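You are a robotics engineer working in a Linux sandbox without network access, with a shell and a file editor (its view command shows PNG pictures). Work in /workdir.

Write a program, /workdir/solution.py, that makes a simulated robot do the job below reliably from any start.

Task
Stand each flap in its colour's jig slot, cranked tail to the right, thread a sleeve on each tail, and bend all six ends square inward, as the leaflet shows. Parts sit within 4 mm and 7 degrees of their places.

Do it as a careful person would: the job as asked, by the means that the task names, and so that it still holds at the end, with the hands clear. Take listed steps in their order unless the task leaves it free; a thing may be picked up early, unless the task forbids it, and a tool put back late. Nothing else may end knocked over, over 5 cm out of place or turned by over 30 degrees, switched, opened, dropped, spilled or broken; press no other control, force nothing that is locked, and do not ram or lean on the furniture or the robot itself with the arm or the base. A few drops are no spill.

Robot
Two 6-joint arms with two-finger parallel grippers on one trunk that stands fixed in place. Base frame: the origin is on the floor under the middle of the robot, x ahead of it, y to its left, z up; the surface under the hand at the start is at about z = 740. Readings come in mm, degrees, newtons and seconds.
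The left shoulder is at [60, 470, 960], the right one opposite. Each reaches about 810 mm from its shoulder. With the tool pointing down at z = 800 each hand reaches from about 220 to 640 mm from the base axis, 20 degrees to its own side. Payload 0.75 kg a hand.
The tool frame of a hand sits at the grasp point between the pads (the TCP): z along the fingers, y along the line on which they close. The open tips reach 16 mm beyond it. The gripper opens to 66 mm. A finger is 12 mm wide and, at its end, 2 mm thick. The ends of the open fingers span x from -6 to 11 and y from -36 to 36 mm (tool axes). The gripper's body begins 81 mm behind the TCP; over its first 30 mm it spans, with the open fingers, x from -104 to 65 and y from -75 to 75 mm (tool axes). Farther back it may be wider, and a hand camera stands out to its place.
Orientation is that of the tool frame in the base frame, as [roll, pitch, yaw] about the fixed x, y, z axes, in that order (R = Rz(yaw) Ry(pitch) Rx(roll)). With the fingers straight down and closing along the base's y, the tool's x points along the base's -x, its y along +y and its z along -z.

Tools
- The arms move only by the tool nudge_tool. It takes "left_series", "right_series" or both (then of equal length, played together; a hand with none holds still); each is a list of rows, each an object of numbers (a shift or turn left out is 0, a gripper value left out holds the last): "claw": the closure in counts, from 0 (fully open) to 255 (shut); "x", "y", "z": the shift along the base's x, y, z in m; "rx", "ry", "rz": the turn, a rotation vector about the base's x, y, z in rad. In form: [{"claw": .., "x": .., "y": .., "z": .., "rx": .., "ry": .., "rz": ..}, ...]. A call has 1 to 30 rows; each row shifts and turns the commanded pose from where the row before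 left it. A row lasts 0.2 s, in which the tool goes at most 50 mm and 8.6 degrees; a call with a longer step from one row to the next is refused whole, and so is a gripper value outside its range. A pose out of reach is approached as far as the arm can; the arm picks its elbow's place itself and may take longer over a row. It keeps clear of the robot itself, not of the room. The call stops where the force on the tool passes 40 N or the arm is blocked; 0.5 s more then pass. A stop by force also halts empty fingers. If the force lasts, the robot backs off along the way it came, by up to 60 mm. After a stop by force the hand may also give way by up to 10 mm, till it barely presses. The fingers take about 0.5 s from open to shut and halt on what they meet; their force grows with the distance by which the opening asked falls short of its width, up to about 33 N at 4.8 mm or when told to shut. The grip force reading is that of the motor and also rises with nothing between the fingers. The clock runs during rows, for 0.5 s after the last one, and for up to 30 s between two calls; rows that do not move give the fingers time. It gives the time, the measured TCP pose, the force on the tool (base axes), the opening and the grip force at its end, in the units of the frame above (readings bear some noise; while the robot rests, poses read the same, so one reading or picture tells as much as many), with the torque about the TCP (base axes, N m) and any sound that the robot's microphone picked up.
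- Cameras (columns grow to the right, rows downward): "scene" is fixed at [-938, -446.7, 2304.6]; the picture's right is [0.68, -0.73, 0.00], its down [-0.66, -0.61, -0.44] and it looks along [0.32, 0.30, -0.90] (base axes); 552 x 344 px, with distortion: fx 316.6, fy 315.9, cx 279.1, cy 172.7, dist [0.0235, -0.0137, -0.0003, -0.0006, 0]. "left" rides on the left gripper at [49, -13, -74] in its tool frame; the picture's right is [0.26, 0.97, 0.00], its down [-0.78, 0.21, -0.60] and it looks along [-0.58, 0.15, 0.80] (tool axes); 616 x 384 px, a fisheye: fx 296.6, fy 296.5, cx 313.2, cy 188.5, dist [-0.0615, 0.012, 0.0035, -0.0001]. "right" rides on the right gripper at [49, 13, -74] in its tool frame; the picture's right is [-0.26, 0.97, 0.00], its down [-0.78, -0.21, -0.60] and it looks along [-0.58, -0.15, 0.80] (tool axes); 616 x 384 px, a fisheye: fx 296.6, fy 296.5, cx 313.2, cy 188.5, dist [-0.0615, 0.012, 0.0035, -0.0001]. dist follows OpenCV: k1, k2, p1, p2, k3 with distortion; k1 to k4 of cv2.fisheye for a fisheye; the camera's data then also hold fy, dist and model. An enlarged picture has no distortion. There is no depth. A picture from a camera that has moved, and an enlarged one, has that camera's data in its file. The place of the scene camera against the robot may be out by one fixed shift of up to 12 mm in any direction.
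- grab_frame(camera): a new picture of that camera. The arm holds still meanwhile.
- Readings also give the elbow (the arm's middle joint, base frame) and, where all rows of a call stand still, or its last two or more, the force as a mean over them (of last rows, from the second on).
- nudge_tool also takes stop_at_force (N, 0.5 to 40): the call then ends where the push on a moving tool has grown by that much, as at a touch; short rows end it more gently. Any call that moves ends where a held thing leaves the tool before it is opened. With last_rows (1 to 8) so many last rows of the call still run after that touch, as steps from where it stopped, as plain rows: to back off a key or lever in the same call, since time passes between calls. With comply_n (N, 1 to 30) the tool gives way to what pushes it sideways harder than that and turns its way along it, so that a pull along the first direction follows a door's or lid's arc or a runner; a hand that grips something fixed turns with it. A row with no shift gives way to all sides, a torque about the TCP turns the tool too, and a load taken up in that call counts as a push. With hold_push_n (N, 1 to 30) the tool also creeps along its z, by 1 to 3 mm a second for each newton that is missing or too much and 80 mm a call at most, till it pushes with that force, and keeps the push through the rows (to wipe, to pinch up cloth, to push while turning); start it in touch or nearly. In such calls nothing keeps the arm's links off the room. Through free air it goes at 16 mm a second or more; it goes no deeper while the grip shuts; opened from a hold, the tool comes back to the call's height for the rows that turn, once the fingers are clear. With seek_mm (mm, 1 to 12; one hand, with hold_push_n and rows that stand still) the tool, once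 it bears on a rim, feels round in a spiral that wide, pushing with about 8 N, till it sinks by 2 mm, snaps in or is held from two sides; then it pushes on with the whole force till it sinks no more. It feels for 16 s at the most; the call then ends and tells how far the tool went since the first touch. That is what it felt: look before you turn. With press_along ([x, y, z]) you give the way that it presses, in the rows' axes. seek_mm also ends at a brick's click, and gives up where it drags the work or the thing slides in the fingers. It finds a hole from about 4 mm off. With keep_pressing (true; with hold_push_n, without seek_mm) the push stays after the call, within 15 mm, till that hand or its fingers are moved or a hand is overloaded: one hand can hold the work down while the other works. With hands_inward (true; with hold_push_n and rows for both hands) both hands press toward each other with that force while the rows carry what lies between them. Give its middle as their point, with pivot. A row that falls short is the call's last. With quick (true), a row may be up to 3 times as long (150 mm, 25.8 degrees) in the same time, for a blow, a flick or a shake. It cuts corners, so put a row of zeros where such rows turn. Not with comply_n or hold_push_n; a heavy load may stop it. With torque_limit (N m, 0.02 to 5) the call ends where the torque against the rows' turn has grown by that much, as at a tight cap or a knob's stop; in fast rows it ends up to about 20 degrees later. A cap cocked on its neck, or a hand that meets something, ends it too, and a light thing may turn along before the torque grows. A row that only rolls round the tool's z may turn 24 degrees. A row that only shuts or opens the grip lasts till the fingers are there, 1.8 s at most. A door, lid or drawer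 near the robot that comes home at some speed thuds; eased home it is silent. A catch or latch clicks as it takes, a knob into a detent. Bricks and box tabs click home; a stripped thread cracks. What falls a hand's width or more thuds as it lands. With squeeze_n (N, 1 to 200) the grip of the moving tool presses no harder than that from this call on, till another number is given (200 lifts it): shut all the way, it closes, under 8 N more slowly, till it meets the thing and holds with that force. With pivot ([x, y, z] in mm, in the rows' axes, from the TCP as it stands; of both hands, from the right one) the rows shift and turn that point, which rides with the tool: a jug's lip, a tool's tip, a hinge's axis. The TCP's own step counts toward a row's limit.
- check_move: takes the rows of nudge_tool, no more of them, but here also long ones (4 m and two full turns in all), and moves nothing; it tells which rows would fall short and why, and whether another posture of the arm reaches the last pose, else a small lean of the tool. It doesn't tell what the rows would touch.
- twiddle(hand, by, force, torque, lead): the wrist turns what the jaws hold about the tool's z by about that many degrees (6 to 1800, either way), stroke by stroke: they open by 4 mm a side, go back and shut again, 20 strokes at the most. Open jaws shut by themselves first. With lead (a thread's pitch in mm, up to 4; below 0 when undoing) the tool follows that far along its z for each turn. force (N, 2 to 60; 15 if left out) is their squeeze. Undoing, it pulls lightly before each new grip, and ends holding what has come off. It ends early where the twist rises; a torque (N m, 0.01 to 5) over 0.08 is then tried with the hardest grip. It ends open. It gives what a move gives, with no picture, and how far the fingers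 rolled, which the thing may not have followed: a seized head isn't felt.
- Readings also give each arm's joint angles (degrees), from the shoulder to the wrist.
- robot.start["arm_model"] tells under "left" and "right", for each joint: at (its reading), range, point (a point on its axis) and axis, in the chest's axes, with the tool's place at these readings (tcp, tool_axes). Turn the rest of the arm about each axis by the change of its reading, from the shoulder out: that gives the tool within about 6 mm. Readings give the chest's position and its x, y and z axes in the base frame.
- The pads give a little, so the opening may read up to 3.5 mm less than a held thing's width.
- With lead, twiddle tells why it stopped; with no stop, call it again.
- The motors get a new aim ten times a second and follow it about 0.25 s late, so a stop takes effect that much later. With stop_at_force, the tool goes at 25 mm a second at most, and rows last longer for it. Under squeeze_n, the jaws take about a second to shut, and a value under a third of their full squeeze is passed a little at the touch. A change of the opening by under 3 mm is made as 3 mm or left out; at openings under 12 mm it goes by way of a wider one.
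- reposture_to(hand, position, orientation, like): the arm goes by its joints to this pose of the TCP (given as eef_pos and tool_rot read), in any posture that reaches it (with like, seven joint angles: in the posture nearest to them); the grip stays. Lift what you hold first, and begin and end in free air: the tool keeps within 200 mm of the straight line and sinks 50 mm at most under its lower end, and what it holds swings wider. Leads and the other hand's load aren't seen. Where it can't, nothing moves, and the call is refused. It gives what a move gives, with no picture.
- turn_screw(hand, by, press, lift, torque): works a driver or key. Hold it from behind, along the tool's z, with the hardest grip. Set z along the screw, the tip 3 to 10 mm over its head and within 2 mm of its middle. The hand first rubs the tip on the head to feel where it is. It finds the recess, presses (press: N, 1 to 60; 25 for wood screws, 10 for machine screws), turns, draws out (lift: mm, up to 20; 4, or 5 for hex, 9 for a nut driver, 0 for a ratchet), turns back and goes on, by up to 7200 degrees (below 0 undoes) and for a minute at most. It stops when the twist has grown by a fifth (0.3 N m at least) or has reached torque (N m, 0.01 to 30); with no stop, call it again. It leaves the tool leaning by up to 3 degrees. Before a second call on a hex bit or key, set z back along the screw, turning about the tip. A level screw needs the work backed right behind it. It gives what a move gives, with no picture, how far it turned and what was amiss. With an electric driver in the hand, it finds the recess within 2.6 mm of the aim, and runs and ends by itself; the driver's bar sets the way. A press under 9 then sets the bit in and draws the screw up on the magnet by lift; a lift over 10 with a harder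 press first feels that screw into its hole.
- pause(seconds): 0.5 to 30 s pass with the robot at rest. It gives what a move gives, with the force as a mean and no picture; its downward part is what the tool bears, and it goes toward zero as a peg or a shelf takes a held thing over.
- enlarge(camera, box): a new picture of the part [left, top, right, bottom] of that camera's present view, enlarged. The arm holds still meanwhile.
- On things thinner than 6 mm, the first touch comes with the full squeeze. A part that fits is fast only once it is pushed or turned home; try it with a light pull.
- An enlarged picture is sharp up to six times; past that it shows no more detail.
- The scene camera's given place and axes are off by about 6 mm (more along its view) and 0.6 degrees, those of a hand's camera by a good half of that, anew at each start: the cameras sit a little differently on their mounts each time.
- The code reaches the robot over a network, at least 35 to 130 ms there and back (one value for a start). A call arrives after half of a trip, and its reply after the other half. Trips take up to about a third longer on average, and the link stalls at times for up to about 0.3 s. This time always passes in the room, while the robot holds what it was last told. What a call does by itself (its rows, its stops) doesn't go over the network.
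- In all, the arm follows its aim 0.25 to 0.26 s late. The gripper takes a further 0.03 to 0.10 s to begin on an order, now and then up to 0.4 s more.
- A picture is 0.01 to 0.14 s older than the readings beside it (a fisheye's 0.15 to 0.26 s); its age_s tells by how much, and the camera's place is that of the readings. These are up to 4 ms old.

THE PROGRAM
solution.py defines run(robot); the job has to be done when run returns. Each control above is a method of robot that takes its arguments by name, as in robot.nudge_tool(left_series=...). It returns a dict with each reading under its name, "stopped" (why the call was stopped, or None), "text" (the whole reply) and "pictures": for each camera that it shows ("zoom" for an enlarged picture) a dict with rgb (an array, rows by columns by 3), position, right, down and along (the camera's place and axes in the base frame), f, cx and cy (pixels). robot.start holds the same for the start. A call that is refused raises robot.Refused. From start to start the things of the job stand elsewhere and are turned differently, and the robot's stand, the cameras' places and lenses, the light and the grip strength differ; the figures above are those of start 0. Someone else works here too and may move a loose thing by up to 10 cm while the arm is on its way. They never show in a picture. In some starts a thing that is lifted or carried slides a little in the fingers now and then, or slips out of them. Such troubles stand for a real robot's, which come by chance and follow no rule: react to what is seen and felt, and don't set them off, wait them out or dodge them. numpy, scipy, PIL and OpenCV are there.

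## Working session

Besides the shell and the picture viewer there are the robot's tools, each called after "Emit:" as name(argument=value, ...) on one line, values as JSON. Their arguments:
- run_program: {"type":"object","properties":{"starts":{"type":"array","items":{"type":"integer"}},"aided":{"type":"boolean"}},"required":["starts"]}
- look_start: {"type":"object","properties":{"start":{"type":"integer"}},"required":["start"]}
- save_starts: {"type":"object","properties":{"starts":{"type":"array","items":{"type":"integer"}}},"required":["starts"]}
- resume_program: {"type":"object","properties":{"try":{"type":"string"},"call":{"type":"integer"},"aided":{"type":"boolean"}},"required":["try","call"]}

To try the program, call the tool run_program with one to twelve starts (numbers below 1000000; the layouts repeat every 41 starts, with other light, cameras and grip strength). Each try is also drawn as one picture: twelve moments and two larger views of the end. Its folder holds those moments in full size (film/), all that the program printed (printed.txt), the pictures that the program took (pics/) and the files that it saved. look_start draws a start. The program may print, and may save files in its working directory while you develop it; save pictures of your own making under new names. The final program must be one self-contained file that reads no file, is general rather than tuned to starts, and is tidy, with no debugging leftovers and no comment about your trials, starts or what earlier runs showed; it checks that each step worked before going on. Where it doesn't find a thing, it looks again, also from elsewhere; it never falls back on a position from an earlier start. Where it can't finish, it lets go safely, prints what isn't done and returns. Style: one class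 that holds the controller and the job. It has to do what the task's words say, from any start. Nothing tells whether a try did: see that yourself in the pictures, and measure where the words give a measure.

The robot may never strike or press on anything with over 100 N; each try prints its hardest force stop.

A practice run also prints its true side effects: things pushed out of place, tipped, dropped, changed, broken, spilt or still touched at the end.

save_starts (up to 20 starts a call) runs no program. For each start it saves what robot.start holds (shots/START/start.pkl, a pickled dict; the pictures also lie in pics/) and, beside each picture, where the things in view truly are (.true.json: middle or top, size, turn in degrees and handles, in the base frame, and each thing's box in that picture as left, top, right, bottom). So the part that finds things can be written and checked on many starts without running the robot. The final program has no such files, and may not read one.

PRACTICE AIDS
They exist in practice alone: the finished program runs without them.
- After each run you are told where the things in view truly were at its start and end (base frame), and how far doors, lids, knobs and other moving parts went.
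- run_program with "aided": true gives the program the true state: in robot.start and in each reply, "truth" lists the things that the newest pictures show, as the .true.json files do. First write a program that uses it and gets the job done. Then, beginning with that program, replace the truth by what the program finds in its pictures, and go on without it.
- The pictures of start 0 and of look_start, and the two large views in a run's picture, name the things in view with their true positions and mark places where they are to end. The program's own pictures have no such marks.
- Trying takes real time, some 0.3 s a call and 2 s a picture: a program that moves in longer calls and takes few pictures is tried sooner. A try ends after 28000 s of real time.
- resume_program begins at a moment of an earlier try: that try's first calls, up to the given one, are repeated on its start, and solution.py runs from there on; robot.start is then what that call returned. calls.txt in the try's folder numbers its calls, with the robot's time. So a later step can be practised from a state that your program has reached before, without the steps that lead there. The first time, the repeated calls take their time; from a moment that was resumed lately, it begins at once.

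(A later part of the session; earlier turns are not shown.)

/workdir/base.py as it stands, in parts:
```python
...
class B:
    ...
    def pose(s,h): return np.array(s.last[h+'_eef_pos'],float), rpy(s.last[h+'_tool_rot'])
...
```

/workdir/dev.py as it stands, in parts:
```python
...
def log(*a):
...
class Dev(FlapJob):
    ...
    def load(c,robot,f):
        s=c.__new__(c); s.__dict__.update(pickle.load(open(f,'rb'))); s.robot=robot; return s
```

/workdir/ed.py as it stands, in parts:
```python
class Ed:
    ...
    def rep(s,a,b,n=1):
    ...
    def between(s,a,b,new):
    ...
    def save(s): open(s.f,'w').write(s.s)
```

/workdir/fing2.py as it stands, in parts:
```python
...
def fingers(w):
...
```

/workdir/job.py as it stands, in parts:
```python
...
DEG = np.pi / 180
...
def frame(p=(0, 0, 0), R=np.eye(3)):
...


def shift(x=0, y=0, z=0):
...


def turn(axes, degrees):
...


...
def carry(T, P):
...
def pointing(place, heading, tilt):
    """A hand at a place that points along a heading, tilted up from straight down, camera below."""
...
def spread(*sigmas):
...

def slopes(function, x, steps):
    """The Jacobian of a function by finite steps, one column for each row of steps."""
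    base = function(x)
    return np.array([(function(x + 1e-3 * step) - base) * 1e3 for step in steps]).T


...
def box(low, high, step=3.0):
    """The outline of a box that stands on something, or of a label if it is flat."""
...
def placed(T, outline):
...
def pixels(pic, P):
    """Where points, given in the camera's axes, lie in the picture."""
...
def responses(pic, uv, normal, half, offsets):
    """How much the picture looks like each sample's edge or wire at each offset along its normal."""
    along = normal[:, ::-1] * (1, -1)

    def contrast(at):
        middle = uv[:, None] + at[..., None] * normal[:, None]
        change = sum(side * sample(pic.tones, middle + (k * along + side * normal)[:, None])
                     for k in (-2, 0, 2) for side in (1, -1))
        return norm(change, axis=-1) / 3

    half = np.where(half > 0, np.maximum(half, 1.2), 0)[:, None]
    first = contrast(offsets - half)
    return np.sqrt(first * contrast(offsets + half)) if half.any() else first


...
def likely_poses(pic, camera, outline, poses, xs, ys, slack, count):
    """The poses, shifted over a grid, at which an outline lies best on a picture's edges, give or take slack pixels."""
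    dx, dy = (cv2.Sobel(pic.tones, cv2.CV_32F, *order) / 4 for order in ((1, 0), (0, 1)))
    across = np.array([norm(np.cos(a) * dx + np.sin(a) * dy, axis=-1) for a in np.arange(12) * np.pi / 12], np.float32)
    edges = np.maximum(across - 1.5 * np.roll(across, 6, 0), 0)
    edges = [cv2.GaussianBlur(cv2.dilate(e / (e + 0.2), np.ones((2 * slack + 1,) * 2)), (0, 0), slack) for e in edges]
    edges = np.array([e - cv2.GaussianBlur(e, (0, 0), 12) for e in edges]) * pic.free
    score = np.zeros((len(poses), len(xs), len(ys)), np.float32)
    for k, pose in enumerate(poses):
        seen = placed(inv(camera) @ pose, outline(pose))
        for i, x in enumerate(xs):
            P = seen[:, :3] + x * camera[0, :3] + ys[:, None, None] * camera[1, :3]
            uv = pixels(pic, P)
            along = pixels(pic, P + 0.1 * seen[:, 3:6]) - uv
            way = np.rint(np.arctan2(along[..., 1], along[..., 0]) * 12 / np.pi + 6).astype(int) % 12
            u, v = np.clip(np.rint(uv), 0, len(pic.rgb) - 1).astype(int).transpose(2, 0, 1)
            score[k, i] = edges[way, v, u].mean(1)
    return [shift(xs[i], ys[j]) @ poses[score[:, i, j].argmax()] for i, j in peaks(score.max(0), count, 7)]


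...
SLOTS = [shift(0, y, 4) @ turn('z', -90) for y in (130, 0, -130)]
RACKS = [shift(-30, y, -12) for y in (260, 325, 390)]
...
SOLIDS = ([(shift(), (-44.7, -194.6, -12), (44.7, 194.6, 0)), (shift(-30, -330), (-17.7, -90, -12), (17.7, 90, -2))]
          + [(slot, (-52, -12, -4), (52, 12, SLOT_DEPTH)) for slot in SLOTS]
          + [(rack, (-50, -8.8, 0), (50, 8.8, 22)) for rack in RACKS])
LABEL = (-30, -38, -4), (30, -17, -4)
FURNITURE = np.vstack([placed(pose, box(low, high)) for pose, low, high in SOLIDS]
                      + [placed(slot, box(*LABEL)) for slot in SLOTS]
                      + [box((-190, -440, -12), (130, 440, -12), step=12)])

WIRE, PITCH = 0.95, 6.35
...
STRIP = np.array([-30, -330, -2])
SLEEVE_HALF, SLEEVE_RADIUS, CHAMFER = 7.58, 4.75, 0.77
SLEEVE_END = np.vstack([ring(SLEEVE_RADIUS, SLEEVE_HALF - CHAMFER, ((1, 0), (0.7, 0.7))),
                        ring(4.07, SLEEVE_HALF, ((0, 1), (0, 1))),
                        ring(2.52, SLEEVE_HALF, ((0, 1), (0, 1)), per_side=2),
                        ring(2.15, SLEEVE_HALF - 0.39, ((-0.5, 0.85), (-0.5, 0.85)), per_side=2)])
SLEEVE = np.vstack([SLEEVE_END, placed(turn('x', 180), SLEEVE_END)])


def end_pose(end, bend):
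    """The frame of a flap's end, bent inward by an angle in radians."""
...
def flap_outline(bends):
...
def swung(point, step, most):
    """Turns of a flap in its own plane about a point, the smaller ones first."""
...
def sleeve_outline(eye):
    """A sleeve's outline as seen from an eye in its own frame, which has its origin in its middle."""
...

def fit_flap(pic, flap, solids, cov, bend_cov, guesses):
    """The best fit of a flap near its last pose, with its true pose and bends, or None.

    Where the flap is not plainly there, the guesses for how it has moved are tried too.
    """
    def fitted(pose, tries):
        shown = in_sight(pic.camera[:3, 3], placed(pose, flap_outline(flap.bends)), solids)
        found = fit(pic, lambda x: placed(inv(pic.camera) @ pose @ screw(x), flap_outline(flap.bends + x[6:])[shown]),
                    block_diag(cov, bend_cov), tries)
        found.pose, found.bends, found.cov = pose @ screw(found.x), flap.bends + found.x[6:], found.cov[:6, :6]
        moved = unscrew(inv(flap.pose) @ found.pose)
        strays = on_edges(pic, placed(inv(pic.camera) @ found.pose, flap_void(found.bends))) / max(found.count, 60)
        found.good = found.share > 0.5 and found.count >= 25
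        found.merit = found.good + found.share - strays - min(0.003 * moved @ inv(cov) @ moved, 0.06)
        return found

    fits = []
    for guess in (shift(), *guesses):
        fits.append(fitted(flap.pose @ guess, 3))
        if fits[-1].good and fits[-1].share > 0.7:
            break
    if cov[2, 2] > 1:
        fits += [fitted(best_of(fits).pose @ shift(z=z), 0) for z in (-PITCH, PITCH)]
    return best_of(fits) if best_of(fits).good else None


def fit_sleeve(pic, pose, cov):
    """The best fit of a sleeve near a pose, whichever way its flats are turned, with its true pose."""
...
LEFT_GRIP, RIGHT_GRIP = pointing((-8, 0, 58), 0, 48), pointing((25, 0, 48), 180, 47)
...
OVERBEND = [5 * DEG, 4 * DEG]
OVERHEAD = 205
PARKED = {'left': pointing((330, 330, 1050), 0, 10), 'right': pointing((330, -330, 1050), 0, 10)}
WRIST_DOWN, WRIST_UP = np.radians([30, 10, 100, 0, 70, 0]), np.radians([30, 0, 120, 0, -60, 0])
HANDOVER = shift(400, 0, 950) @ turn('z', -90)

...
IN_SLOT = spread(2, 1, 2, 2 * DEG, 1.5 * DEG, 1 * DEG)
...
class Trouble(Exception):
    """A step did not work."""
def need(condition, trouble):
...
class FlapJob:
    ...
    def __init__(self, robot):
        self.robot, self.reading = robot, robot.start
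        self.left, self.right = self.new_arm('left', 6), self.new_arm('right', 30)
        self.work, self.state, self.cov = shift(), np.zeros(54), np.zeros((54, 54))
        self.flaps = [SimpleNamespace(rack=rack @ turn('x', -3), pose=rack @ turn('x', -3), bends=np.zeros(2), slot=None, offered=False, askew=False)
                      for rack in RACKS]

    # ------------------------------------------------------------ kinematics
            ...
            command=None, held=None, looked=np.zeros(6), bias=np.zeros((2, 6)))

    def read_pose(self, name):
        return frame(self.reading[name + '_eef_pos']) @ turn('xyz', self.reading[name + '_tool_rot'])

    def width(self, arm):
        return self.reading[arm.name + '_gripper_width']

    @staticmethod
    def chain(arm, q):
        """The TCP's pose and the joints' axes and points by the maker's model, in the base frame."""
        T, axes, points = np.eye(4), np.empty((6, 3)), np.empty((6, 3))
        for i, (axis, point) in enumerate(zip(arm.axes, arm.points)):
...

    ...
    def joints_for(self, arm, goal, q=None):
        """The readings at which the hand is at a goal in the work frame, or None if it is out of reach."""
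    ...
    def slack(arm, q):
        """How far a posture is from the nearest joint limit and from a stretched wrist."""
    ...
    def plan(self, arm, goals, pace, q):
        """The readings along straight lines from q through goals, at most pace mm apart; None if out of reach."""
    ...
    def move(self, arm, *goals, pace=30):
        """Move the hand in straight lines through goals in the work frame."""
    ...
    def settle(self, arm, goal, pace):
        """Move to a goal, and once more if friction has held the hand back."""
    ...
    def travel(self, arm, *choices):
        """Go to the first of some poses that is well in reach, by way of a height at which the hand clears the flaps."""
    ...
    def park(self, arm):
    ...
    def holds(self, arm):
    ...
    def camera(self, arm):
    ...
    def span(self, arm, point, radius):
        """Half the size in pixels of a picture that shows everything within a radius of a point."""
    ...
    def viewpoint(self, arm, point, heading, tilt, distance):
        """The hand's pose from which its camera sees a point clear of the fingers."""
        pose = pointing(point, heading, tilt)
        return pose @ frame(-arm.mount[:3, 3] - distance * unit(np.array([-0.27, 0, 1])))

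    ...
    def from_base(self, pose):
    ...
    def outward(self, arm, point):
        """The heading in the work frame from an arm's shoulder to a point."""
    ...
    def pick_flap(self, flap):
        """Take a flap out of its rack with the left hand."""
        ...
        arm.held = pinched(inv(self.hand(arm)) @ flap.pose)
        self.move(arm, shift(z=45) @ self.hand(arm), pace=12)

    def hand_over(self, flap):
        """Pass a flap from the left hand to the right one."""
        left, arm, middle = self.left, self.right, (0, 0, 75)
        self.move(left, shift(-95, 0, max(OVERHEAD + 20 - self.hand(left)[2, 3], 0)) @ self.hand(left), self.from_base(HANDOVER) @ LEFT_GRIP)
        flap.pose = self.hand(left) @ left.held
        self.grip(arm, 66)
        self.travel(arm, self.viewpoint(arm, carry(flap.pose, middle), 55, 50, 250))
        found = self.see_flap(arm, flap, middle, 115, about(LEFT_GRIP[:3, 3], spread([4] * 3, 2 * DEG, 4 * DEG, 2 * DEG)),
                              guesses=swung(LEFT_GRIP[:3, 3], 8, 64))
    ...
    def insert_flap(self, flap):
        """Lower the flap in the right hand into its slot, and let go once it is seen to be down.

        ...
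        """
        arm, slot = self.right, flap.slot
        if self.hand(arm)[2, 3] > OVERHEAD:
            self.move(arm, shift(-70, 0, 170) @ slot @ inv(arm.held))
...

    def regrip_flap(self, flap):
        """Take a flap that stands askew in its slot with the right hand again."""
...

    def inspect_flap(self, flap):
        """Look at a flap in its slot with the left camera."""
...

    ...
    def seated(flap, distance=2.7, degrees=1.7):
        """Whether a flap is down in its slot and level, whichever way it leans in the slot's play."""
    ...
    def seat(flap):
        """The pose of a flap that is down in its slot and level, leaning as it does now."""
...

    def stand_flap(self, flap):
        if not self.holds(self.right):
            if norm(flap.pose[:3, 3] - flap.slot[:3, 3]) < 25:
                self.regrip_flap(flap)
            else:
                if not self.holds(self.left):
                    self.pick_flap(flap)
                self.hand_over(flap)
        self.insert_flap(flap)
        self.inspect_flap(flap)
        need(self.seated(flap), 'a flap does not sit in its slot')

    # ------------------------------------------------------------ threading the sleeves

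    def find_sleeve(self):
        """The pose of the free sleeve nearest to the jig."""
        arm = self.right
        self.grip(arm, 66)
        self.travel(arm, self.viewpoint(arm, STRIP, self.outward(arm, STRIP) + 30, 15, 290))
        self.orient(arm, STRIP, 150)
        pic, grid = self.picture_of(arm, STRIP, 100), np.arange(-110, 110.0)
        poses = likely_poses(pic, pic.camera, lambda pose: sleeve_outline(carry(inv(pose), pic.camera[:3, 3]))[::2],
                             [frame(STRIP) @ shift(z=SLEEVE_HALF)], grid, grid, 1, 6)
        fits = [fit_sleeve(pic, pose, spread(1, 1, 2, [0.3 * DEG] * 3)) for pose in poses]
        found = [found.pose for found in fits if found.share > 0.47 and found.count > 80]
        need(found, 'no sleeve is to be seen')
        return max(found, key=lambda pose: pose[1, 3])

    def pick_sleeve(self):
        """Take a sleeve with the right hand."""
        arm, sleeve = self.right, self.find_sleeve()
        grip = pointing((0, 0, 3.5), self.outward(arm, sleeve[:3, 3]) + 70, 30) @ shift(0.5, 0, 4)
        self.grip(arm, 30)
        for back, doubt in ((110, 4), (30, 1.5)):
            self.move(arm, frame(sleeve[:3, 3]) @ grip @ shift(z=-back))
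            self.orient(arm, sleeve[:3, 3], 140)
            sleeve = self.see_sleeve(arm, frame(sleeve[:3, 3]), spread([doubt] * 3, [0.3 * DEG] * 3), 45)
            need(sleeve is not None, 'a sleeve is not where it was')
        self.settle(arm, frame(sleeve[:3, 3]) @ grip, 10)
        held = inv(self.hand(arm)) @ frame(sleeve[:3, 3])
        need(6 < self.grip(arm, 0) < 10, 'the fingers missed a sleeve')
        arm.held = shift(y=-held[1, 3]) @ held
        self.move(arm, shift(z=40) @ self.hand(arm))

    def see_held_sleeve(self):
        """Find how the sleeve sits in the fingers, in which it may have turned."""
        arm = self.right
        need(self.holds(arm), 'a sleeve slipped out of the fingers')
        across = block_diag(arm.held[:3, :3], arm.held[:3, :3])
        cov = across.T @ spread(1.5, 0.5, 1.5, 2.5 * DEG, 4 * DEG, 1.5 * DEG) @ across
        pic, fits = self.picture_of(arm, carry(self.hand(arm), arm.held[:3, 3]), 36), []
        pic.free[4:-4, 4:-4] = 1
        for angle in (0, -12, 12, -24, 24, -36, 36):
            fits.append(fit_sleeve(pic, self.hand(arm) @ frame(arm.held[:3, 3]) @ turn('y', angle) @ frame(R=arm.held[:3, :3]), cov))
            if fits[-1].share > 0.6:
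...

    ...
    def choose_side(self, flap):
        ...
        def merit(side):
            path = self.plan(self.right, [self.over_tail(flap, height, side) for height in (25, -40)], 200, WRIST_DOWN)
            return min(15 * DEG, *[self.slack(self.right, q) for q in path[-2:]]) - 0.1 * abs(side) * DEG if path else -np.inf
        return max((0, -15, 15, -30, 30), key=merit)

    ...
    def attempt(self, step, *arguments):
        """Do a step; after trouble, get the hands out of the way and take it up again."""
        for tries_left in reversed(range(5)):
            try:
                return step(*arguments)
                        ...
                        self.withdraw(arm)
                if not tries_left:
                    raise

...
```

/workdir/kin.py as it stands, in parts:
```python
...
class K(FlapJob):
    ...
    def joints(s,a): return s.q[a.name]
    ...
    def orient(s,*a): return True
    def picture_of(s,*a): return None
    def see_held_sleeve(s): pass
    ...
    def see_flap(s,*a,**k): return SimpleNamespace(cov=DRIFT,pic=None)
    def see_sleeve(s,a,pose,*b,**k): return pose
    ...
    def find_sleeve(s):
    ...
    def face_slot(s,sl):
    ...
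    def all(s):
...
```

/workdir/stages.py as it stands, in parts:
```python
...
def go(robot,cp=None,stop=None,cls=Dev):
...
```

View /workdir/runs/029_start0/leaf.png

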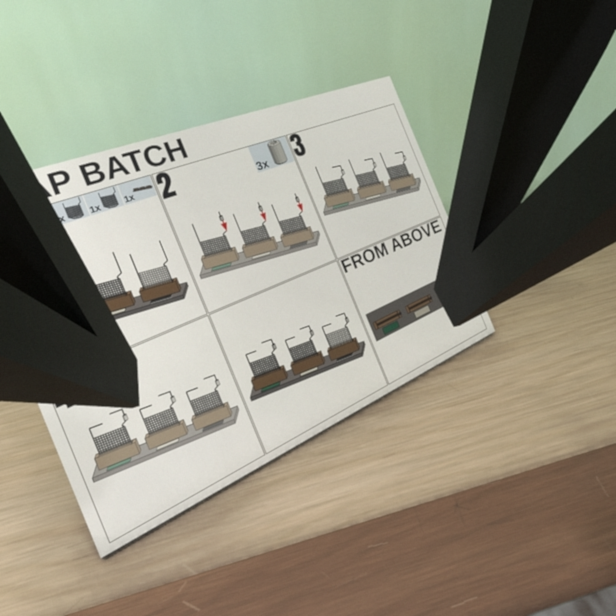

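```bash
cd /workdir && grep -h "fit_sleeve<find_sleeve" runs/02[56]*/log.txt | awk '{print $5, $7}' | python -c "
import sys,numpy as np
a=np.array([l.split() for l in sys.stdin],float); a=a.reshape(-1,3,2); b=a[np.arange(len(a)),a[:,:,0].argmax(1)]
print(np.histogram(b[:,0],np.arange(0,1.01,.05))[0]); print(b[b[:,0]>.4][:,1].min())"
grep -h "fit_sleeve<see_sleeve" runs/02[56]*/log.txt | awk '{print $5, $7}' | python -c "
import sys,numpy as np
a=np.array([l.split() for l in sys.stdin],float); a=a.reshape(-1,3,2); b=a[np.arange(len(a)),a[:,:,0].argmax(1)]
print(np.histogram(b[:,0],np.arange(0,1.01,.05))[0])"
grep -h "fit_sleeve<find_sleeve" runs/026_start62/log.txt | head -18 | cut -c1-150; grep -h TROUBLE runs/02[567]*/log.txt | cut -c1-200; cat ed.py ov.py off.py; grep CHECKPOINT runs/026_start62/log.txt
```

```text
[  0   0   1  51 171  19   8   5   1   0   0   3  23  89  34   9   0   0
   0   0]
163.0
[ 0  0  0  0  0  0  0  0  0  0  0  1  9 45 14 24 90 23  1  0]
  fit p77 fit_sleeve<find_sleeve share 0.62 n 163 chi 0 x [ 0.01 -0.09 -0.11  0.01  0.   -0.  ] sd [0.7  0.32 1.23 0.3  0.3  0.3 ] 0.0s
  fit p77 fit_sleeve<find_sleeve share 0.60 n 166 chi 0 x [-0.02 -0.04 -0.09 -0.   -0.    0.  ] sd [0.7  0.33 1.23 0.3  0.3  0.3 ] 0.0s
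  fit p77 fit_sleeve<find_sleeve share 0.62 n 163 chi 0 x [-0.   -0.09 -0.08 -0.    0.    0.  ] sd [0.7  0.32 1.23 0.3  0.3  0.3 ] 0.0s
  fit p77 fit_sleeve<find_sleeve share 0.59 n 166 chi 0 x [-0.02  0.12 -0.06  0.01 -0.    0.  ] sd [0.62 0.54 1.08 0.3  0.3  0.3 ] 0.0s
  fit p77 fit_sleeve<find_sleeve share 0.61 n 163 chi 0 x [-0.02  0.06 -0.02 -0.   -0.01  0.  ] sd [0.62 0.54 1.08 0.3  0.3  0.3 ] 0.0s
  fit p77 fit_sleeve<find_sleeve share 0.61 n 163 chi 0 x [-0.01  0.16 -0.07  0.   -0.01 -0.  ] sd [0.62 0.54 1.08 0.3  0.3  0.3 ] 0.0s
  fit p77 fit_sleeve<find_sleeve share 0.58 n 163 chi 0 x [ 0.07  0.07 -0.1   0.01 -0.01  0.  ] sd [0.73 0.13 1.28 0.3  0.3  0.3 ] 0.0s
  fit p77 fit_sleeve<find_sleeve share 0.61 n 163 chi 0 x [ 0.07  0.02 -0.13  0.01 -0.01  0.  ] sd [0.73 0.13 1.28 0.3  0.3  0.3 ] 0.0s
  fit p77 fit_sleeve<find_sleeve share 0.59 n 163 chi 0 x [ 0.07  0.03 -0.09  0.01 -0.01  0.  ] sd [0.73 0.13 1.28 0.3  0.3  0.3 ] 0.0s
  fit p77 fit_sleeve<find_sleeve share 0.22 n 166 chi 1 x [ 0.57 -0.57 -0.22 -0.    0.    0.  ] sd [0.53 0.65 1.14 0.3  0.3  0.3 ] 0.0s
  fit p77 fit_sleeve<find_sleeve share 0.21 n 166 chi 1 x [ 0.54 -0.62 -0.46 -0.    0.    0.  ] sd [0.53 0.66 1.14 0.3  0.3  0.3 ] 0.0s
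  fit p77 fit_sleeve<find_sleeve share 0.21 n 163 chi 1 x [ 0.5  -0.57 -0.41  0.01  0.01 -0.  ] sd [0.53 0.66 1.14 0.3  0.3  0.3 ] 0.0s
  fit p77 fit_sleeve<find_sleeve share 0.16 n 166 chi 1 x [ 0.14  0.83 -0.23 -0.01 -0.   -0.  ] sd [0.7  0.26 1.43 0.3  0.3  0.3 ] 0.0s
  fit p77 fit_sleeve<find_sleeve share 0.16 n 163 chi 1 x [ 0.03  0.84 -0.4  -0.01 -0.    0.  ] sd [0.7  0.26 1.42 0.3  0.3  0.3 ] 0.0s
  fit p77 fit_sleeve<find_sleeve share 0.15 n 163 chi 0 x [ 0.39  0.11  0.69 -0.    0.   -0.  ] sd [0.69 0.28 1.43 0.3  0.3  0.3 ] 0.0s
  fit p77 fit_sleeve<find_sleeve share 0.17 n 166 chi 0 x [-0.05  0.54 -0.44 -0.01  0.    0.  ] sd [0.76 0.27 1.28 0.3  0.3  0.3 ] 0.0s
  fit p77 fit_sleeve<find_sleeve share 0.19 n 163 chi 1 x [-0.    0.83 -0.46 -0.01  0.    0.  ] sd [0.76 0.28 1.28 0.3  0.3  0.3 ] 0.0s
  fit p77 fit_sleeve<find_sleeve share 0.17 n 163 chi 0 x [-0.06  0.39 -0.37 -0.01  0.   -0.  ] sd [0.76 0.28 1.28 0.3  0.3  0.3 ] 0.0s
TROUBLE c52 p25 stand_flap>pick_flap: a flap is not where it was
TROUBLE c62 p29 stand_flap>pick_flap: a flap is not where it was
TROUBLE c72 p33 stand_flap>pick_flap: a flap is not where it was
TROUBLE c82 p37 stand_flap>pick_flap: a flap is not where it was
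TROUBLE c92 p41 stand_flap>pick_flap: a flap is not where it was
TROUBLE c377 p151 bend_end>move: a place is out of reach of the right arm
TROUBLE c380 p151 bend_end>move: a place is out of reach of the right arm
TROUBLE c383 p151 bend_end>move: a place is out of reach of the right arm
TROUBLE c386 p151 bend_end>move: a place is out of reach of the right arm
TROUBLE c389 p151 bend_end>move: a place is out of reach of the right arm
TROUBLE c384 p153 bend_end>move: a place is out of reach of the right arm
TROUBLE c387 p153 bend_end>move: a place is out of reach of the right arm
TROUBLE c390 p153 bend_end>move: a place is out of reach of the right arm
TROUBLE c393 p153 bend_end>move: a place is out of reach of the right arm
TROUBLE c396 p153 bend_end>move: a place is out of reach of the right arm
TROUBLE c397 p163 bend_end>move: a place is out of reach of the right arm
TROUBLE c400 p163 bend_end>move: a place is out of reach of the right arm
TROUBLE c403 p163 bend_end>move: a place is out of reach of the right arm
TROUBLE c406 p163 bend_end>move: a place is out of reach of the right arm
TROUBLE c409 p163 bend_end>move: a place is out of reach of the right arm
TROUBLE c375 p151 bend_end>move: a place is out of reach of the right arm
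TROUBLE c378 p151 bend_end>move: a place is out of reach of the right arm
TROUBLE c381 p151 bend_end>move: a place is out of reach of the right arm
TROUBLE c384 p151 bend_end>move: a place is out of reach of the right arm
TROUBLE c387 p151 bend_end>move: a place is out of reach of the right arm
TROUBLE c182 p87 stand_flap>insert_flap: a flap does not go into its slot
TROUBLE c181 p88 stand_flap>insert_flap: a flap does not go into its slot
class Ed:
    def __init__(s,f='job.py'): s.f=f; s.s=open(f).read()
    def rep(s,a,b,n=1):
        assert s.s.count(a)==n,(s.s.count(a),a)
        s.s=s.s.replace(a,b)
    def between(s,a,b,new):
        i=s.s.index(a); j=s.s.index(b,i); s.s=s.s[:i]+new+s.s[j:]
    def save(s): open(s.f,'w').write(s.s)
import sys,glob,cv2,numpy as np
# ov.py run cols scale [numbers or ranges]
run=glob.glob(f'runs/{sys.argv[1]}*')[0]; cols=int(sys.argv[2]); sc=float(sys.argv[3]); fs=[]
for a in sys.argv[4:] or ['0-999']:
    if a[0] in'rg':
        import pickle
        lo,hi=(a[1:].split('-')*2)[:2]
        for n in range(int(lo),int(hi)+1):
            im=pickle.load(open(f'{run}/p/{n:03d}.pkl','rb'))['rgb'][::-1,::-1,::-1].copy()
            if a[0]=='g': im=(255*(im/255.)**.6).astype(np.uint8)
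            cv2.putText(im,str(n),(4,18),0,.6,(0,255,255),2); fs.append(im)
        continue
    lo,hi=(a.split('-')*2)[:2]
    fs+=[cv2.imread(f) for f in sorted(glob.glob(run+'/o/*.jpg')) if int(lo)<=int(f.split('/')[-1][:3])<=int(hi)]
ims=[cv2.resize(f,None,fx=sc,fy=sc,interpolation=cv2.INTER_AREA if sc<1 else cv2.INTER_CUBIC) for f in fs]
ims+=[ims[0]*0]*(-len(ims)%cols)
cv2.imwrite('v.png',np.vstack([np.hstack(ims[i:i+cols]) for i in range(0,len(ims),cols)]))
from dev import *
import dev,glob
fit=dev._fit
def loadp(run,n):
    d=pickle.load(open(glob.glob(f'runs/{run}*')[0]+f'/p/{n:03d}.pkl','rb')); p=SimpleNamespace(**d); p.free=p.free.astype(np.float32); p.tones=tones(p.rgb); p.C=p.hand@p.mount; p.n=n; return p
CHECKPOINT prep call 41
CHECKPOINT stood0 call 87
CHECKPOINT stood1 call 132
CHECKPOINT stood2 call 179
CHECKPOINT parked call 180
CHECKPOINT sleeved0 call 214
CHECKPOINT sleeved1 call 257
CHECKPOINT sleeved2 call 300
CHECKPOINT bent00 call 316
CHECKPOINT bent01 call 330
CHECKPOINT bent02 call 344
CHECKPOINT bent10 call 359
CHECKPOINT bent11 call 373
CHECKPOINT bent12 call 387
CHECKPOINT bent20 call 392
CHECKPOINT bent21 call 397
CHECKPOINT bent22 call 412
CHECKPOINT end call 414
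```

```bash
cd /workdir && cat kin.py; grep -h "find_sleeve\|pick_sleeve\|thread_sleeve" runs/026_start62/log.txt | grep ^move | head -14 | cut -c1-170
```

```text
# ideal kinematic dry run over layouts
from fake import *
import traceback,job
job.colour=lambda *a:np.zeros(3)
class K(FlapJob):
    def __init__(s,x,y,yaw=0):
        super().__init__(R); s.q={a.name:FlapJob.joints(s,a) for a in(s.left,s.right)}; s.w={'left':66,'right':66}
        s.true=shift(x,y,770)@turn('z',yaw); s.worst={}; s.trace=[]
    def joints(s,a): return s.q[a.name]
    def width(s,a): return s.w[a.name]
    def note(s,a,path):
        who=next(f.name for f in traceback.extract_stack()[::-1] if f.name not in('note','follow','move','settle','travel','reposture','flip_wrist'))
        m=min(s.slack(a,q) for q in path)/DEG; k=a.name[0]+':'+who
        if m<s.worst.get(k,(99,))[0]: s.worst[k]=(m,min(path,key=lambda q:s.slack(a,q))/DEG)
        for q in path: s.q[a.name]=q; s.trace.append((who,a.name,dict(s.q),[f.pose for f in s.flaps]))
    def follow(s,a,path): s.note(a,path)
    def reposture(s,a,q): s.note(a,[q])
    def grip(s,a,w):
        s.w[a.name]=w if w else s.thick
        if w: a.held=None
        return s.w[a.name]
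    thick=.7
    def calibrate_mount(s,a): pass
    def find_jig(s): s.move(s.right,pointing((390,-250,1090),0,12)); s.work=s.true
    def orient(s,*a): return True
    def picture_of(s,*a): return None
    def see_held_sleeve(s): pass
    def choose_side(s,f):
        r=super().choose_side(f); s.pl.append(f's{r}'); return r
    def see_flap(s,*a,**k): return SimpleNamespace(cov=DRIFT,pic=None)
    def see_sleeve(s,a,pose,*b,**k): return pose
    n=0
    def find_sleeve(s):
        a=s.right; s.travel(a, s.viewpoint(a, STRIP, s.outward(a, STRIP) + 30, 15, 290)); s.n+=1; s.thick=8
        return frame(STRIP)@shift(0,120-60*s.n,SLEEVE_HALF)
    def face_slot(s,sl):
        super().face_slot(sl); s.pl.append(f'{norm(s.camera(s.left)[:3,3]-carry(sl,(0,0,90))):.0f}')
    def choose_pliers(s,f,e):
        p=super().choose_pliers(f,e); s.pl.append([i for i,P in enumerate(PLIERS) if P is p][0]); return p
    def all(s):
        s.pl=[]; s.prepare()
        for _,f,*a in s.steps(): f(*a)
if __name__=='__main__':
  for x,y in [(460,-240),(460,-190),(510,-190),(460,-290),(510,-240),(460,-340),(560,-140),(510,-140),(460,-140),(560,-190),(510,-290)]:
    k=K(x,y)
    try: k.all(); r='ok'
    except Trouble as e: r='FAIL '+'>'.join(f.name for f in traceback.extract_tb(sys.exc_info()[2])[2:])
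    print(x,y,r,k.pl,{n:f'{m:.0f} {q.round()}' for n,(m,q) in k.worst.items() if m<9})
move c182 t283 right find_sleeve at [ -96.2 -375.3  170.9] err [ 0.1 -1.3 -0.3] q [-21.  -3. 116.  12.  55. -50.] dq [-0.18  0.17 -0.15 -0.03  0.1  -0.1 ] F [-1.2, -0.3, 
move c186 t290 right pick_sleeve at [ -45.8 -321.9  101.7] err [ 1.2 -1.4  1.2] q [ -21.   16.  108.   35.   59. -111.] dq [-0.14  0.05 -0.33 -0.02  0.16  0.16] F [-0.3, 
move c189 t292 right pick_sleeve at [ -34.7 -283.1   30.3] err [-0.7 -0.2 -0.3] q [ -15.   25.  111.   41.   47. -115.] dq [-0.08 -0.05  0.19  0.12 -0.09 -0.24] F [-1.5, 
move c192 t295 right pick_sleeve at [ -27.4 -270.5    5.5] err [ 1.9 -1.2  0.1] q [ -13.   29.  111.   44.   43. -117.] dq [ 0.01  0.19 -0.54 -0.53  0.12  0.67] F [0.6, -
move c194 t298 right pick_sleeve at [ -29.  -269.8   45.2] err [-0.2 -0.4 -0.2] q [ -13.   23.  110.   40.   48. -112.] dq [-0.03  0.02 -0.01 -0.1   0.02  0.05] F [0.6, 0
move c196 t303 right thread_sleeve at [-34.3  65.4 243.7] err [-1.2  1.2  0.4] q [41. 14. 84. -3. 49.  1.] dq [ 0.14  0.03 -0.17  0.15  0.26 -0.06] F [0.0, 0.3, -1.7] w 7
move c200 t307 right thread_sleeve at [ -7.7  82.3 174.5] err [-1.7  0.6  0.1] q [41. 22. 84. -3. 40.  2.] dq [ 0.17 -0.14  0.16 -0.04  0.07  0.04] F [-1.7, -1.0, -0.4] w
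move c209 t314 right thread_sleeve at [ -3.5  82.5 128.3] err [0.7 0.8 0.9] q [40. 26. 88. -4. 32.  4.] dq [-0.02  0.06 -0.23  0.19  0.04  0.14] F [2.2, 2.0, -0.8] w 7.8
move c211 t318 right thread_sleeve at [-19.4  71.1 192.9] err [0.8 0.9 0.7] q [41. 18. 88. -3. 40.  3.] dq [-0.06  0.14 -0.31  0.32  0.07 -0.27] F [1.9, 1.4, 0.4] w 30.0
move c216 t324 right find_sleeve at [ -96.2 -375.4  170.9] err [ 0.1 -1.5 -0.3] q [-21.  -3. 115.  12.  55. -50.] dq [-0.19  0.17 -0.16 -0.07  0.1  -0.05] F [-0.5, -0.2, 
move c220 t330 right pick_sleeve at [ -55.5 -378.6  101.1] err [ 0.8 -0.3  0.3] q [ -29.   16.  108.   35.   59. -111.] dq [ 0.15 -0.12  0.01 -0.19 -0.33  0.26] F [-0.2, 
move c223 t333 right pick_sleeve at [ -36.8 -341.9   30. ] err [-1.3 -0.2 -0.6] q [ -24.   25.  111.   41.   47. -115.] dq [-0.13  0.01  0.18  0.07  0.04 -0.16] F [-1.3, 
move c226 t336 right pick_sleeve at [ -29.4 -328.5    4.4] err [-0.7 -0.7 -0.4] q [ -21.   29.  111.   44.   43. -116.] dq [-0.15  0.08 -0.04 -0.11  0.18  0.03] F [-1.4, 
move c228 t339 right pick_sleeve at [ -29.5 -328.7   44.3] err [-0.6 -0.  -0.1] q [ -21.   23.  110.   40.   48. -111.] dq [ 0.04 -0.06  0.07 -0.21 -0.03 -0.08] F [-0.9, 
```

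```bash
cd /workdir && python - <<'E'
from ed import Ed
e=Ed()
# --- things
e.rep("""FURNITURE = np.vstack([placed(pose, box(low, high)) for pose, low, high in SOLIDS]
                      + [placed(slot, box(*LABEL)) for slot in SLOTS]
                      + [box((-190, -440, -12), (130, 440, -12), step=12)])
""","""BOARD = (-190, -440, -12), (130, 440, -12)
TABLE = -30
FURNITURE = np.vstack([placed(pose, box(low, high)) for pose, low, high in SOLIDS]
                      + [placed(slot, box(*LABEL)) for slot in SLOTS] + [box(*BOARD, step=12)])
""")
e.rep("""SLEEVE = np.vstack([SLEEVE_END, placed(turn('x', 180), SLEEVE_END)])

""","""SLEEVE = np.vstack([SLEEVE_END, placed(turn('x', 180), SLEEVE_END)])
SLEEVE_RESTS = [shift(z=SLEEVE_HALF)] + [shift(z=SLEEVE_RADIUS) @ turn('yz', (90, yaw)) for yaw in range(0, 180, 12)]

""")
e.rep('''def fit_flap(pic, flap, solids''','''def resting(sleeve, eye):
    """A sleeve's pose, moved along the line of sight until it rests on what is under it."""
    ground = max((pose[2, 3] + high[2] for pose, low, high in SOLIDS + [(shift(), *BOARD)]
                  if all(np.clip(carry(inv(pose), sleeve[:3, 3]), low, high)[:2] == carry(inv(pose), sleeve[:3, 3])[:2])), default=TABLE)
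    height, ray = ground + (SLEEVE_HALF if stands(sleeve) else SLEEVE_RADIUS), sleeve[:3, 3] - eye
    return frame(ray * (height - sleeve[2, 3]) / ray[2]) @ sleeve


def stands(sleeve):
    return abs(sleeve[2, 2]) > 0.7


def fit_flap(pic, flap, solids''')
e.rep('''def slopes(function''','''def along(pose, cov):
    """The covariance, in a pose's own axes, of shifts and turns that cov gives in the axes round it."""
    axes = block_diag(pose[:3, :3], pose[:3, :3])
    return axes.T @ cov @ axes


def slopes(function''')
e.rep("""    along = normal[:, ::-1] * (1, -1)
""","""    tangent = normal[:, ::-1] * (1, -1)
""")
e.rep("(k * along + side * normal)","(k * tangent + side * normal)")
e.rep("""            along = pixels(pic, P + 0.1 * seen[:, 3:6]) - uv
            way = np.rint(np.arctan2(along[..., 1], along[..., 0]) * 12""","""            tangent = pixels(pic, P + 0.1 * seen[:, 3:6]) - uv
            way = np.rint(np.arctan2(tangent[..., 1], tangent[..., 0]) * 12""")
e.rep("""        across = block_diag(arm.held[:3, :3], arm.held[:3, :3])
        cov = across.T @ spread(1.5, 0.5, 1.5, 2.5 * DEG, 4 * DEG, 1.5 * DEG) @ across
""","""        cov = along(arm.held, spread(1.5, 0.5, 1.5, 2.5 * DEG, 4 * DEG, 1.5 * DEG))
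""")
e.rep("""HANDOVER = shift(400""","""SEARCH = [STRIP, *np.array([(-110, -400, -12), (60, -400, -12), (-110, -200, -12), (90, -200, -12),
                            (-110, -30, -12), (90, -30, -12), (-110, 130, -12), (90, 130, -12)])]
HANDOVER = shift(400""")
e.between("    def find_sleeve(self):","    def see_held_sleeve(self):",'''    def find_sleeve(self):
        """The pose of a free sleeve, the one nearest to the jig first; any that isn't on the strip is searched for."""
        arm, grid = self.right, np.arange(-110, 110.0)
        self.grip(arm, 66)
        for place in SEARCH:
            self.travel(arm, *[self.viewpoint(arm, place, self.outward(arm, place) + side, 15, distance)
                               for distance in (290, 360) for side in (30, 0) if place is STRIP or distance > 300])
            self.orient(arm, place, 150)
            pic = self.picture_of(arm, place, 100)
            eye = pic.camera[:3, 3]
            for rests in (SLEEVE_RESTS[:1], SLEEVE_RESTS[1:]):
                poses = likely_poses(pic, pic.camera, lambda pose: sleeve_outline(carry(inv(pose), eye))[::2],
                                     [frame(place) @ rest for rest in rests], grid, grid, 1, 6)
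                fits = [fit_sleeve(pic, resting(pose, eye), on_ground(pose, 1.5)) for pose in poses]
                for found in sorted(fits, key=lambda found: -found.pose[1, 3]):
                    sleeve = self.see_sleeve(arm, found.pose, on_ground(found.pose, 1.5), 40) if found.share > 0.4 else None
                    if sleeve is not None:
                        return sleeve
        raise Trouble('no sleeve is to be seen')

    def is_clear(self, hand):
        """Whether the gripper at a pose keeps off the flaps and the fixed things."""
        things = np.vstack([FURNITURE] + [placed(flap.pose, flap_outline(flap.bends)) for flap in self.flaps])
        x, y, z = carry(inv(hand), things[:, :3]).T
        back = np.minimum(-z, 97)
        return not np.any((back > 0) & (np.abs(y) < 20 + 0.6 * back) & (x > -7 - 1.05 * back) & (x < 7 + 0.7 * back))

    def choose_grip(self, sleeve):
        """The hand's pose, in a sleeve's frame, from which it can take the sleeve and set it on a tail."""
        arm, place = self.right, sleeve[:3, 3]
        if stands(sleeve):
            grips = [pointing(place + (0, 0, 3.5), self.outward(arm, place) + side, 30) @ shift(0.5, 0, 4)
                     for side in (70, 35, 0, -35, -70, 105)]
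        else:
            heading = np.arctan2(sleeve[1, 2], sleeve[0, 2]) / DEG
            grips = [pointing(place, heading + half, tilt) @ shift(z=1) for tilt in (-35, -22) for half in (0, 180)]
        for margin in (8 * DEG, 0):
            for grip in grips:
                path = self.is_clear(grip) and self.plan(arm, [grip @ shift(z=-110), grip], 42, self.joints(arm))
                if path and min(self.slack(arm, q) for q in path) > margin:
                    return inv(sleeve) @ grip
        raise Trouble('a sleeve lies where the hand cannot take it')

    def pick_sleeve(self):
        """Take a sleeve with the right hand."""
        arm, sleeve = self.right, self.find_sleeve()
        grip = self.choose_grip(sleeve)
        self.grip(arm, 30)
        for back, doubt in ((110, 4), (30, 1.5)):
            self.move(arm, sleeve @ grip @ shift(z=-back))
            self.orient(arm, sleeve[:3, 3], 140)
            sleeve = self.see_sleeve(arm, sleeve, on_ground(sleeve, doubt), 45)
            need(sleeve is not None, 'a sleeve is not where it was')
        self.settle(arm, sleeve @ grip, 10)
        held = inv(self.hand(arm)) @ sleeve
        need(6 < self.grip(arm, 0) < 10, 'the fingers missed a sleeve')
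        arm.held = shift(y=-held[1, 3]) @ held @ turn('x', 0 if held[2, 2] < 0 else 180)
        self.move(arm, shift(z=40) @ self.hand(arm))

''')
e.rep('''def fit_flap(pic, flap, solids''','''def on_ground(sleeve, doubt):
    """The covariance of a resting sleeve whose place is known within a doubt."""
    return along(sleeve, spread([doubt] * 3, [0.3 * DEG] * 2, (0.3 if stands(sleeve) else 5) * DEG))


def fit_flap(pic, flap, solids''')
e.save()
E
cat > drop.py <<'E'
# dev only: provoke a dropped sleeve to practise the recovery
from stages import *
def make(where,yaw=0,h=40):
    class D(Dev):
        dropped=False
        def pick_sleeve(s):
            super().pick_sleeve()
            if not s.dropped:
                s.dropped=True; a=s.right
                hand=s.hand(a); g=frame(where)@shift(z=h)@turn('z',yaw)@frame(R=hand[:3,:3])@turn('y',0)
                s.move(a,shift(z=40)@hand, g@turn('y',25))
                held=a.held; s.grip(a,30); s.grip(a,0); a.held=held; log('DROPPED')
    return D
E
cat > solution.py <<'E'
import sys; sys.path.insert(0,'/workdir')
from drop import *
def run(robot): go(robot,cp=('026_start62','sleeved1'),stop='sleeved2',cls=make((-110,-330,0)))
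E
python - <<'E'
import sys; sys.path.insert(0,'/workdir')
import kin
E
sed -i 's/    def see_held_sleeve(s): pass/    def see_held_sleeve(s): pass\n    def is_clear(s,h):\n        r=super().is_clear(h); s.pl.append("" if r else "X"); return r/' kin.py; python kin.py | cut -c1-330
```

```text
460 -240 ok ['320', '320', '380', '', 's0', '', 's0', '', 's0', 0, 0, 0, 0, 0, 0, 0, 0, 0] {'r:bend_end': '8 [ 29.  29. 159.  29. -97. -86.]'}
460 -190 ok ['320', '320', '320', '', 's0', '', 's0', '', 's0', 0, 0, 0, 0, 0, 0, 0, 0, 0] {'l:face_slot': '8 [ 59.  -2. 121. -42.  16.  50.]'}
510 -190 ok ['380', '320', '320', '', 's0', '', 's0', '', 's0', 0, 0, 0, 0, 0, 0, 0, 0, 0] {'l:face_slot': '8 [ 46.  -9. 123.  10.  16. -12.]'}
460 -290 ok ['320', '320', '440', '', 's0', '', 's0', '', 's0', 0, 0, 2, 0, 0, 1, 2, 0, 0] {}
510 -240 ok ['320', '320', '380', '', 's0', '', 's0', '', 's0', 0, 0, 0, 0, 0, 0, 0, 0, 0] {}
460 -340 ok ['320', '380', '500', '', 's0', '', 's0', '', 's0', 0, 0, 2, 0, 0, 1, 2, 0, 0] {'l:pick_flap': '6 [ 70.  64.  40. -50.  65.  87.]'}
560 -140 ok ['380', '320', '320', '', 's0', '', 's0', '', 's0', 0, 0, 0, 5, 0, 0, 0, 0, 0] {'r:bend_end': '8 [ 59.  62.  47.  92. -56. -70.]', 'r:pinch_end': '7 [ 59.  63.  44.  93. -57. -76.]'}
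510 -140 ok ['380', '320', '320', '', 's0', '', 's0', '', 's0', 0, 0, 0, 0, 0, 0, 0, 0, 0] {'r:bend_end': '9 [ 64.  61.  58.  77. -68. -53.]', 'r:pinch_end': '8 [ 64.  62.  57.  77. -68. -58.]'}
460 -140 ok ['380', '320', '320', '', 's0', '', 's0', '', 's0', 0, 0, 0, 0, 0, 0, 0, 0, 0] {}
560 -190 ok ['380', '320', '380', '', 's0', '', 's0', '', 's0', 0, 0, 0, 0, 0, 0, 0, 0, 0] {}
510 -290 ok ['320', '320', '440', '', 's0', '', 's0', '', 's0', 0, 0, 0, 0, 0, 0, 0, 0, 0] {}
```

```bash
cd /workdir && python - <<'E'
from ed import Ed
e=Ed()
e.between("    def find_sleeve(self):","    def is_clear(self, hand):",'''    def sleeve_near(self, place):
        """The pose of a sleeve that stands or lies round a place in view, the one farthest to the left; or None."""
        pic, grid = self.picture_of(self.right, place, 100), np.arange(-110, 110.0)
        eye = pic.camera[:3, 3]
        for rests in (SLEEVE_RESTS[:1], SLEEVE_RESTS[1:]):
            poses = likely_poses(pic, pic.camera, lambda pose: sleeve_outline(carry(inv(pose), eye))[::2],
                                 [frame(place) @ rest for rest in rests], grid, grid, 1, 6)
            fits = [fit_sleeve(pic, resting(pose, eye), on_ground(pose, 1.5)) for pose in poses]
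            for pose in sorted((found.pose for found in fits if found.share > 0.38), key=lambda pose: -pose[1, 3]):
                sleeve = self.see_sleeve(self.right, pose, on_ground(pose, 1.5), 40)
                if sleeve is not None:
                    return sleeve
        return None

    def find_sleeve(self):
        """The pose of a free sleeve; if none is on the strip, the board is searched."""
        arm = self.right
        self.grip(arm, 66)
        for place in SEARCH:
            view = self.viewpoint(arm, place, self.outward(arm, place) + 30, 15, 330)
            if self.joints_for(arm, view) is not None:
                self.travel(arm, view)
                self.orient(arm, place, 150)
                sleeve = self.sleeve_near(place)
                if sleeve is not None:
                    return sleeve
        raise Trouble('no sleeve is to be seen')

''')
e.rep("""        for back, doubt in ((110, 4), (30, 1.5)):
            self.move(arm, sleeve @ grip @ shift(z=-back))
""","""        for go, back, doubt in ((self.travel, 110, 4), (self.move, 30, 1.5)):
            go(arm, sleeve @ grip @ shift(z=-back))
""")
# look from elsewhere on later attempts
e.rep('''        """The hand's pose from which its camera sees a point clear of the fingers."""
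        pose = pointing(point, heading, tilt)
''','''        """The hand's pose from which its camera sees a point clear of the fingers; it differs at each attempt."""
        pose = pointing(point, heading + self.aside, tilt)
''')
e.rep("""        self.work, self.state, self.cov = shift(), np.zeros(54), np.zeros((54, 54))
        self.flaps = [SimpleNamespace(rack=rack @ turn('x', -3), pose=rack @ turn('x', -3), bends=np.zeros(2), slot=None, offered=False, askew=False)
                      for rack in RACKS]
""","""        self.work, self.state, self.cov, self.aside = shift(), np.zeros(54), np.zeros((54, 54)), 0
        self.flaps = [SimpleNamespace(rack=pose, pose=pose, slot=None, bends=np.zeros(2), carried=False, offered=False, askew=False)
                      for pose in (rack @ turn('x', -3) for rack in RACKS)]
""")
e.rep("""            return min(15 * DEG, *[self.slack(self.right, q) for q in path[-2:]]) - 0.1 * abs(side) * DEG if path else -np.inf
""","""            slack = min(self.slack(self.right, q) for q in path[-2:]) / DEG if path else -np.inf
            return min(slack, 15) - 0.1 * abs(side - 2 * self.aside)
""")
e.rep('''        """Do a step; after trouble, get the hands out of the way and take it up again."""
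        for tries_left in reversed(range(5)):
''','''        """Do a step; after trouble, get the hands out of the way and take it up again, looking from elsewhere."""
        for self.aside in ASIDES:
''')
e.rep("""                if not tries_left:
""","""                if self.aside == ASIDES[-1]:
""")
e.rep("""OVERHEAD = 205
""","""OVERHEAD = 205
ASIDES = 0, 8, -8, 16, -16, 1
""")
# flaps: rely on sight for where a flap is
e.rep("""        self.move(arm, shift(z=45) @ self.hand(arm), pace=12)

    def hand_over(self, flap):
        \"\"\"Pass a flap from the left hand to the right one.\"\"\"
        left, arm, middle = self.left, self.right, (0, 0, 75)
        self.move(left, shift(-95, 0, max(OVERHEAD + 20 - self.hand(left)[2, 3], 0)) @ self.hand(left), self.from_base(HANDOVER) @ LEFT_GRIP)
        flap.pose = self.hand(left) @ left.held
""","""        self.move(arm, shift(z=45) @ self.hand(arm), pace=12)
        self.move(arm, shift(-95, 0, OVERHEAD + 20 - self.hand(arm)[2, 3]) @ self.hand(arm))

    def hand_over(self, flap):
        \"\"\"Pass a flap from the left hand to the right one.\"\"\"
        left, arm, middle = self.left, self.right, (0, 0, 75)
        self.travel(left, self.from_base(HANDOVER) @ LEFT_GRIP)
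        need(self.holds(left), 'a flap slipped out of the left fingers')
        flap.pose = self.hand(left) @ left.held
""")
e.rep("""        arm, slot = self.right, flap.slot
        if self.hand(arm)[2, 3] > OVERHEAD:""","""        arm, slot, flap.carried = self.right, flap.slot, True
        if self.hand(arm)[2, 3] > OVERHEAD:""")
e.between("    def inspect_flap(self, flap):","    @staticmethod\n    def seated",'''    def in_slot(self, flap):
        """Whether the left camera finds a flap in its slot, however it sits there."""
        flap.pose = self.seat(flap)
        half = self.span(self.left, flap.pose[:3, 3], 90)
        return self.see_flap(self.left, flap, (0, 0, 85), half, IN_SLOT, 2, swung((0, 0, 20), 5, 30)) is not None

''')
e.between("    def stand_flap(self, flap):","    # ------------------------------------------------------------ threading",'''    def stand_flap(self, flap):
        """Bring a flap into its slot from wherever it is: in its rack, in a hand or askew in the slot."""
        if not self.holds(self.left) and not self.holds(self.right):
            if flap.carried:
                self.park(self.right)
                self.face_slot(flap.slot)
            if not flap.carried or not self.in_slot(flap):
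                self.pick_flap(flap)
            elif self.seated(flap):
                return
            else:
                self.regrip_flap(flap)
        if self.holds(self.left):
            self.hand_over(flap)
        self.insert_flap(flap)
        need(self.in_slot(flap) and self.seated(flap), 'a flap does not sit in its slot')

''')
e.save()
E
python - <<'E'
import re
s=open('/workdir/kin.py').read()
s=s.replace("s.viewpoint(a, STRIP, s.outward(a, STRIP) + 30, 15, 290)","s.viewpoint(a, STRIP, s.outward(a, STRIP) + 30, 15, 330)")
s=s.replace("""(510,-290)]:
    k=K(x,y)""","""(510,-290),(410,-240),(410,-190),(410,-290),(560,-240),(560,-290),(510,-340),(460,-90),(510,-90),(560,-90),(610,-140),(460,-390)]:
    k=K(x,y)""")
open('/workdir/kin.py','w').write(s)
s=open('/workdir/dev.py').read()
s=s.replace("s.robot=robot; return s","s.robot=robot; s.aside=0\n        for f in s.flaps: f.carried=getattr(f,'carried',False)\n        return s")
open('/workdir/dev.py','w').write(s)
E
python kin.py | cut -c1-400
```

```text
460 -240 ok ['320', '320', '380', '', 's0', '', 's0', '', 's0', 0, 0, 0, 0, 0, 0, 0, 0, 0] {'r:bend_end': '8 [ 29.  29. 159.  29. -97. -86.]'}
460 -190 ok ['320', '320', '320', '', 's0', '', 's0', '', 's0', 0, 0, 0, 0, 0, 0, 0, 0, 0] {'l:face_slot': '8 [ 59.  -2. 121. -42.  16.  50.]'}
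510 -190 ok ['380', '320', '320', '', 's0', '', 's0', '', 's0', 0, 0, 0, 0, 0, 0, 0, 0, 0] {'l:face_slot': '8 [ 46.  -9. 123.  10.  16. -12.]'}
460 -290 ok ['320', '320', '440', '', 's0', '', 's0', '', 's0', 0, 0, 2, 0, 0, 1, 2, 0, 0] {}
510 -240 ok ['320', '320', '380', '', 's0', '', 's0', '', 's0', 0, 0, 0, 0, 0, 0, 0, 0, 0] {}
460 -340 ok ['320', '380', '500', '', 's0', '', 's0', '', 's0', 0, 0, 2, 0, 0, 1, 2, 0, 0] {'l:pick_flap': '6 [ 70.  64.  40. -50.  65.  87.]'}
560 -140 ok ['380', '320', '320', '', 's0', '', 's0', '', 's0', 0, 0, 0, 5, 0, 0, 0, 0, 0] {'r:bend_end': '8 [ 59.  62.  47.  92. -56. -70.]', 'r:pinch_end': '7 [ 59.  63.  44.  93. -57. -76.]'}
510 -140 ok ['380', '320', '320', '', 's0', '', 's0', '', 's0', 0, 0, 0, 0, 0, 0, 0, 0, 0] {'r:bend_end': '9 [ 64.  61.  58.  77. -68. -53.]', 'r:pinch_end': '8 [ 64.  62.  57.  77. -68. -58.]'}
460 -140 ok ['380', '320', '320', '', 's0', '', 's0', '', 's0', 0, 0, 0, 0, 0, 0, 0, 0, 0] {}
560 -190 ok ['380', '320', '380', '', 's0', '', 's0', '', 's0', 0, 0, 0, 0, 0, 0, 0, 0, 0] {}
510 -290 ok ['320', '320', '440', '', 's0', '', 's0', '', 's0', 0, 0, 0, 0, 0, 0, 0, 0, 0] {}
410 -240 ok ['320', '320', '380', '', 's0', '', 's0', '', 's0', 0, 0, 5, 0, 0, 1, 5, 0, 0] {'r:bend_end': '7 [ 28.  -8. 171.  31. -63.  -9.]', 'r:pinch_end': '8 [ 27.  -6. 170.  29. -64.  -8.]'}
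410 -190 ok ['320', '320', '320', '', 's0', '', 's0', '', 's0', 0, 0, 0, 0, 0, 0, 0, 0, 0] {}
410 -290 ok ['320', '320', '440', '', 's0', '', 's0', '', 's0', 0, 0, 9, 0, 0, 1, 9, 0, 0] {'r:bend_end': '6 [  6. -23. 172.  -1. -53.  54.]'}
560 -240 ok ['320', '320', '440', '', 's0', '', 's0', '', 's0', 0, 0, 0, 0, 0, 0, 0, 0, 0] {}
560 -290 ok ['320', '320', '500', '', 's0', '', 's0', '', 's0', 0, 0, 0, 0, 0, 0, 0, 0, 0] {'l:pick_flap': '6 [ 59.  64.  41. -49.  57.  80.]'}
510 -340 FAIL stand_flap>pick_flap>settle>move>need [] {}
460 -90 ok ['380', '320', '320', '', 's0', '', 's0', '', 's0', 0, 0, 0, 7, 0, 0, 0, 0, 0] {'r:bend_end': '7 [ 68.  63.  68.  61. -71.  51.]'}
510 -90 ok ['380', '320', '320', '', 's0', '', 's0', '', 's0', 0, 0, 0, 7, 0, 0, 0, 0, 0] {'l:pick_flap': '7 [ 29. -13. 143. -54.  15.  65.]', 'l:face_slot': '8 [ 55.   7. 109. -29.  16.  34.]', 'r:bend_end': '3 [ 63.  67.  59.  59. -65.  48.]', 'r:pinch_end': '7 [ 65.  63.  45.  93. -56. -76.]'}
560 -90 FAIL stand_flap>insert_flap>move>need [] {}
610 -140 FAIL stand_flap>insert_flap>move>need [] {}
460 -390 FAIL stand_flap>pick_flap>move>need [] {}
```

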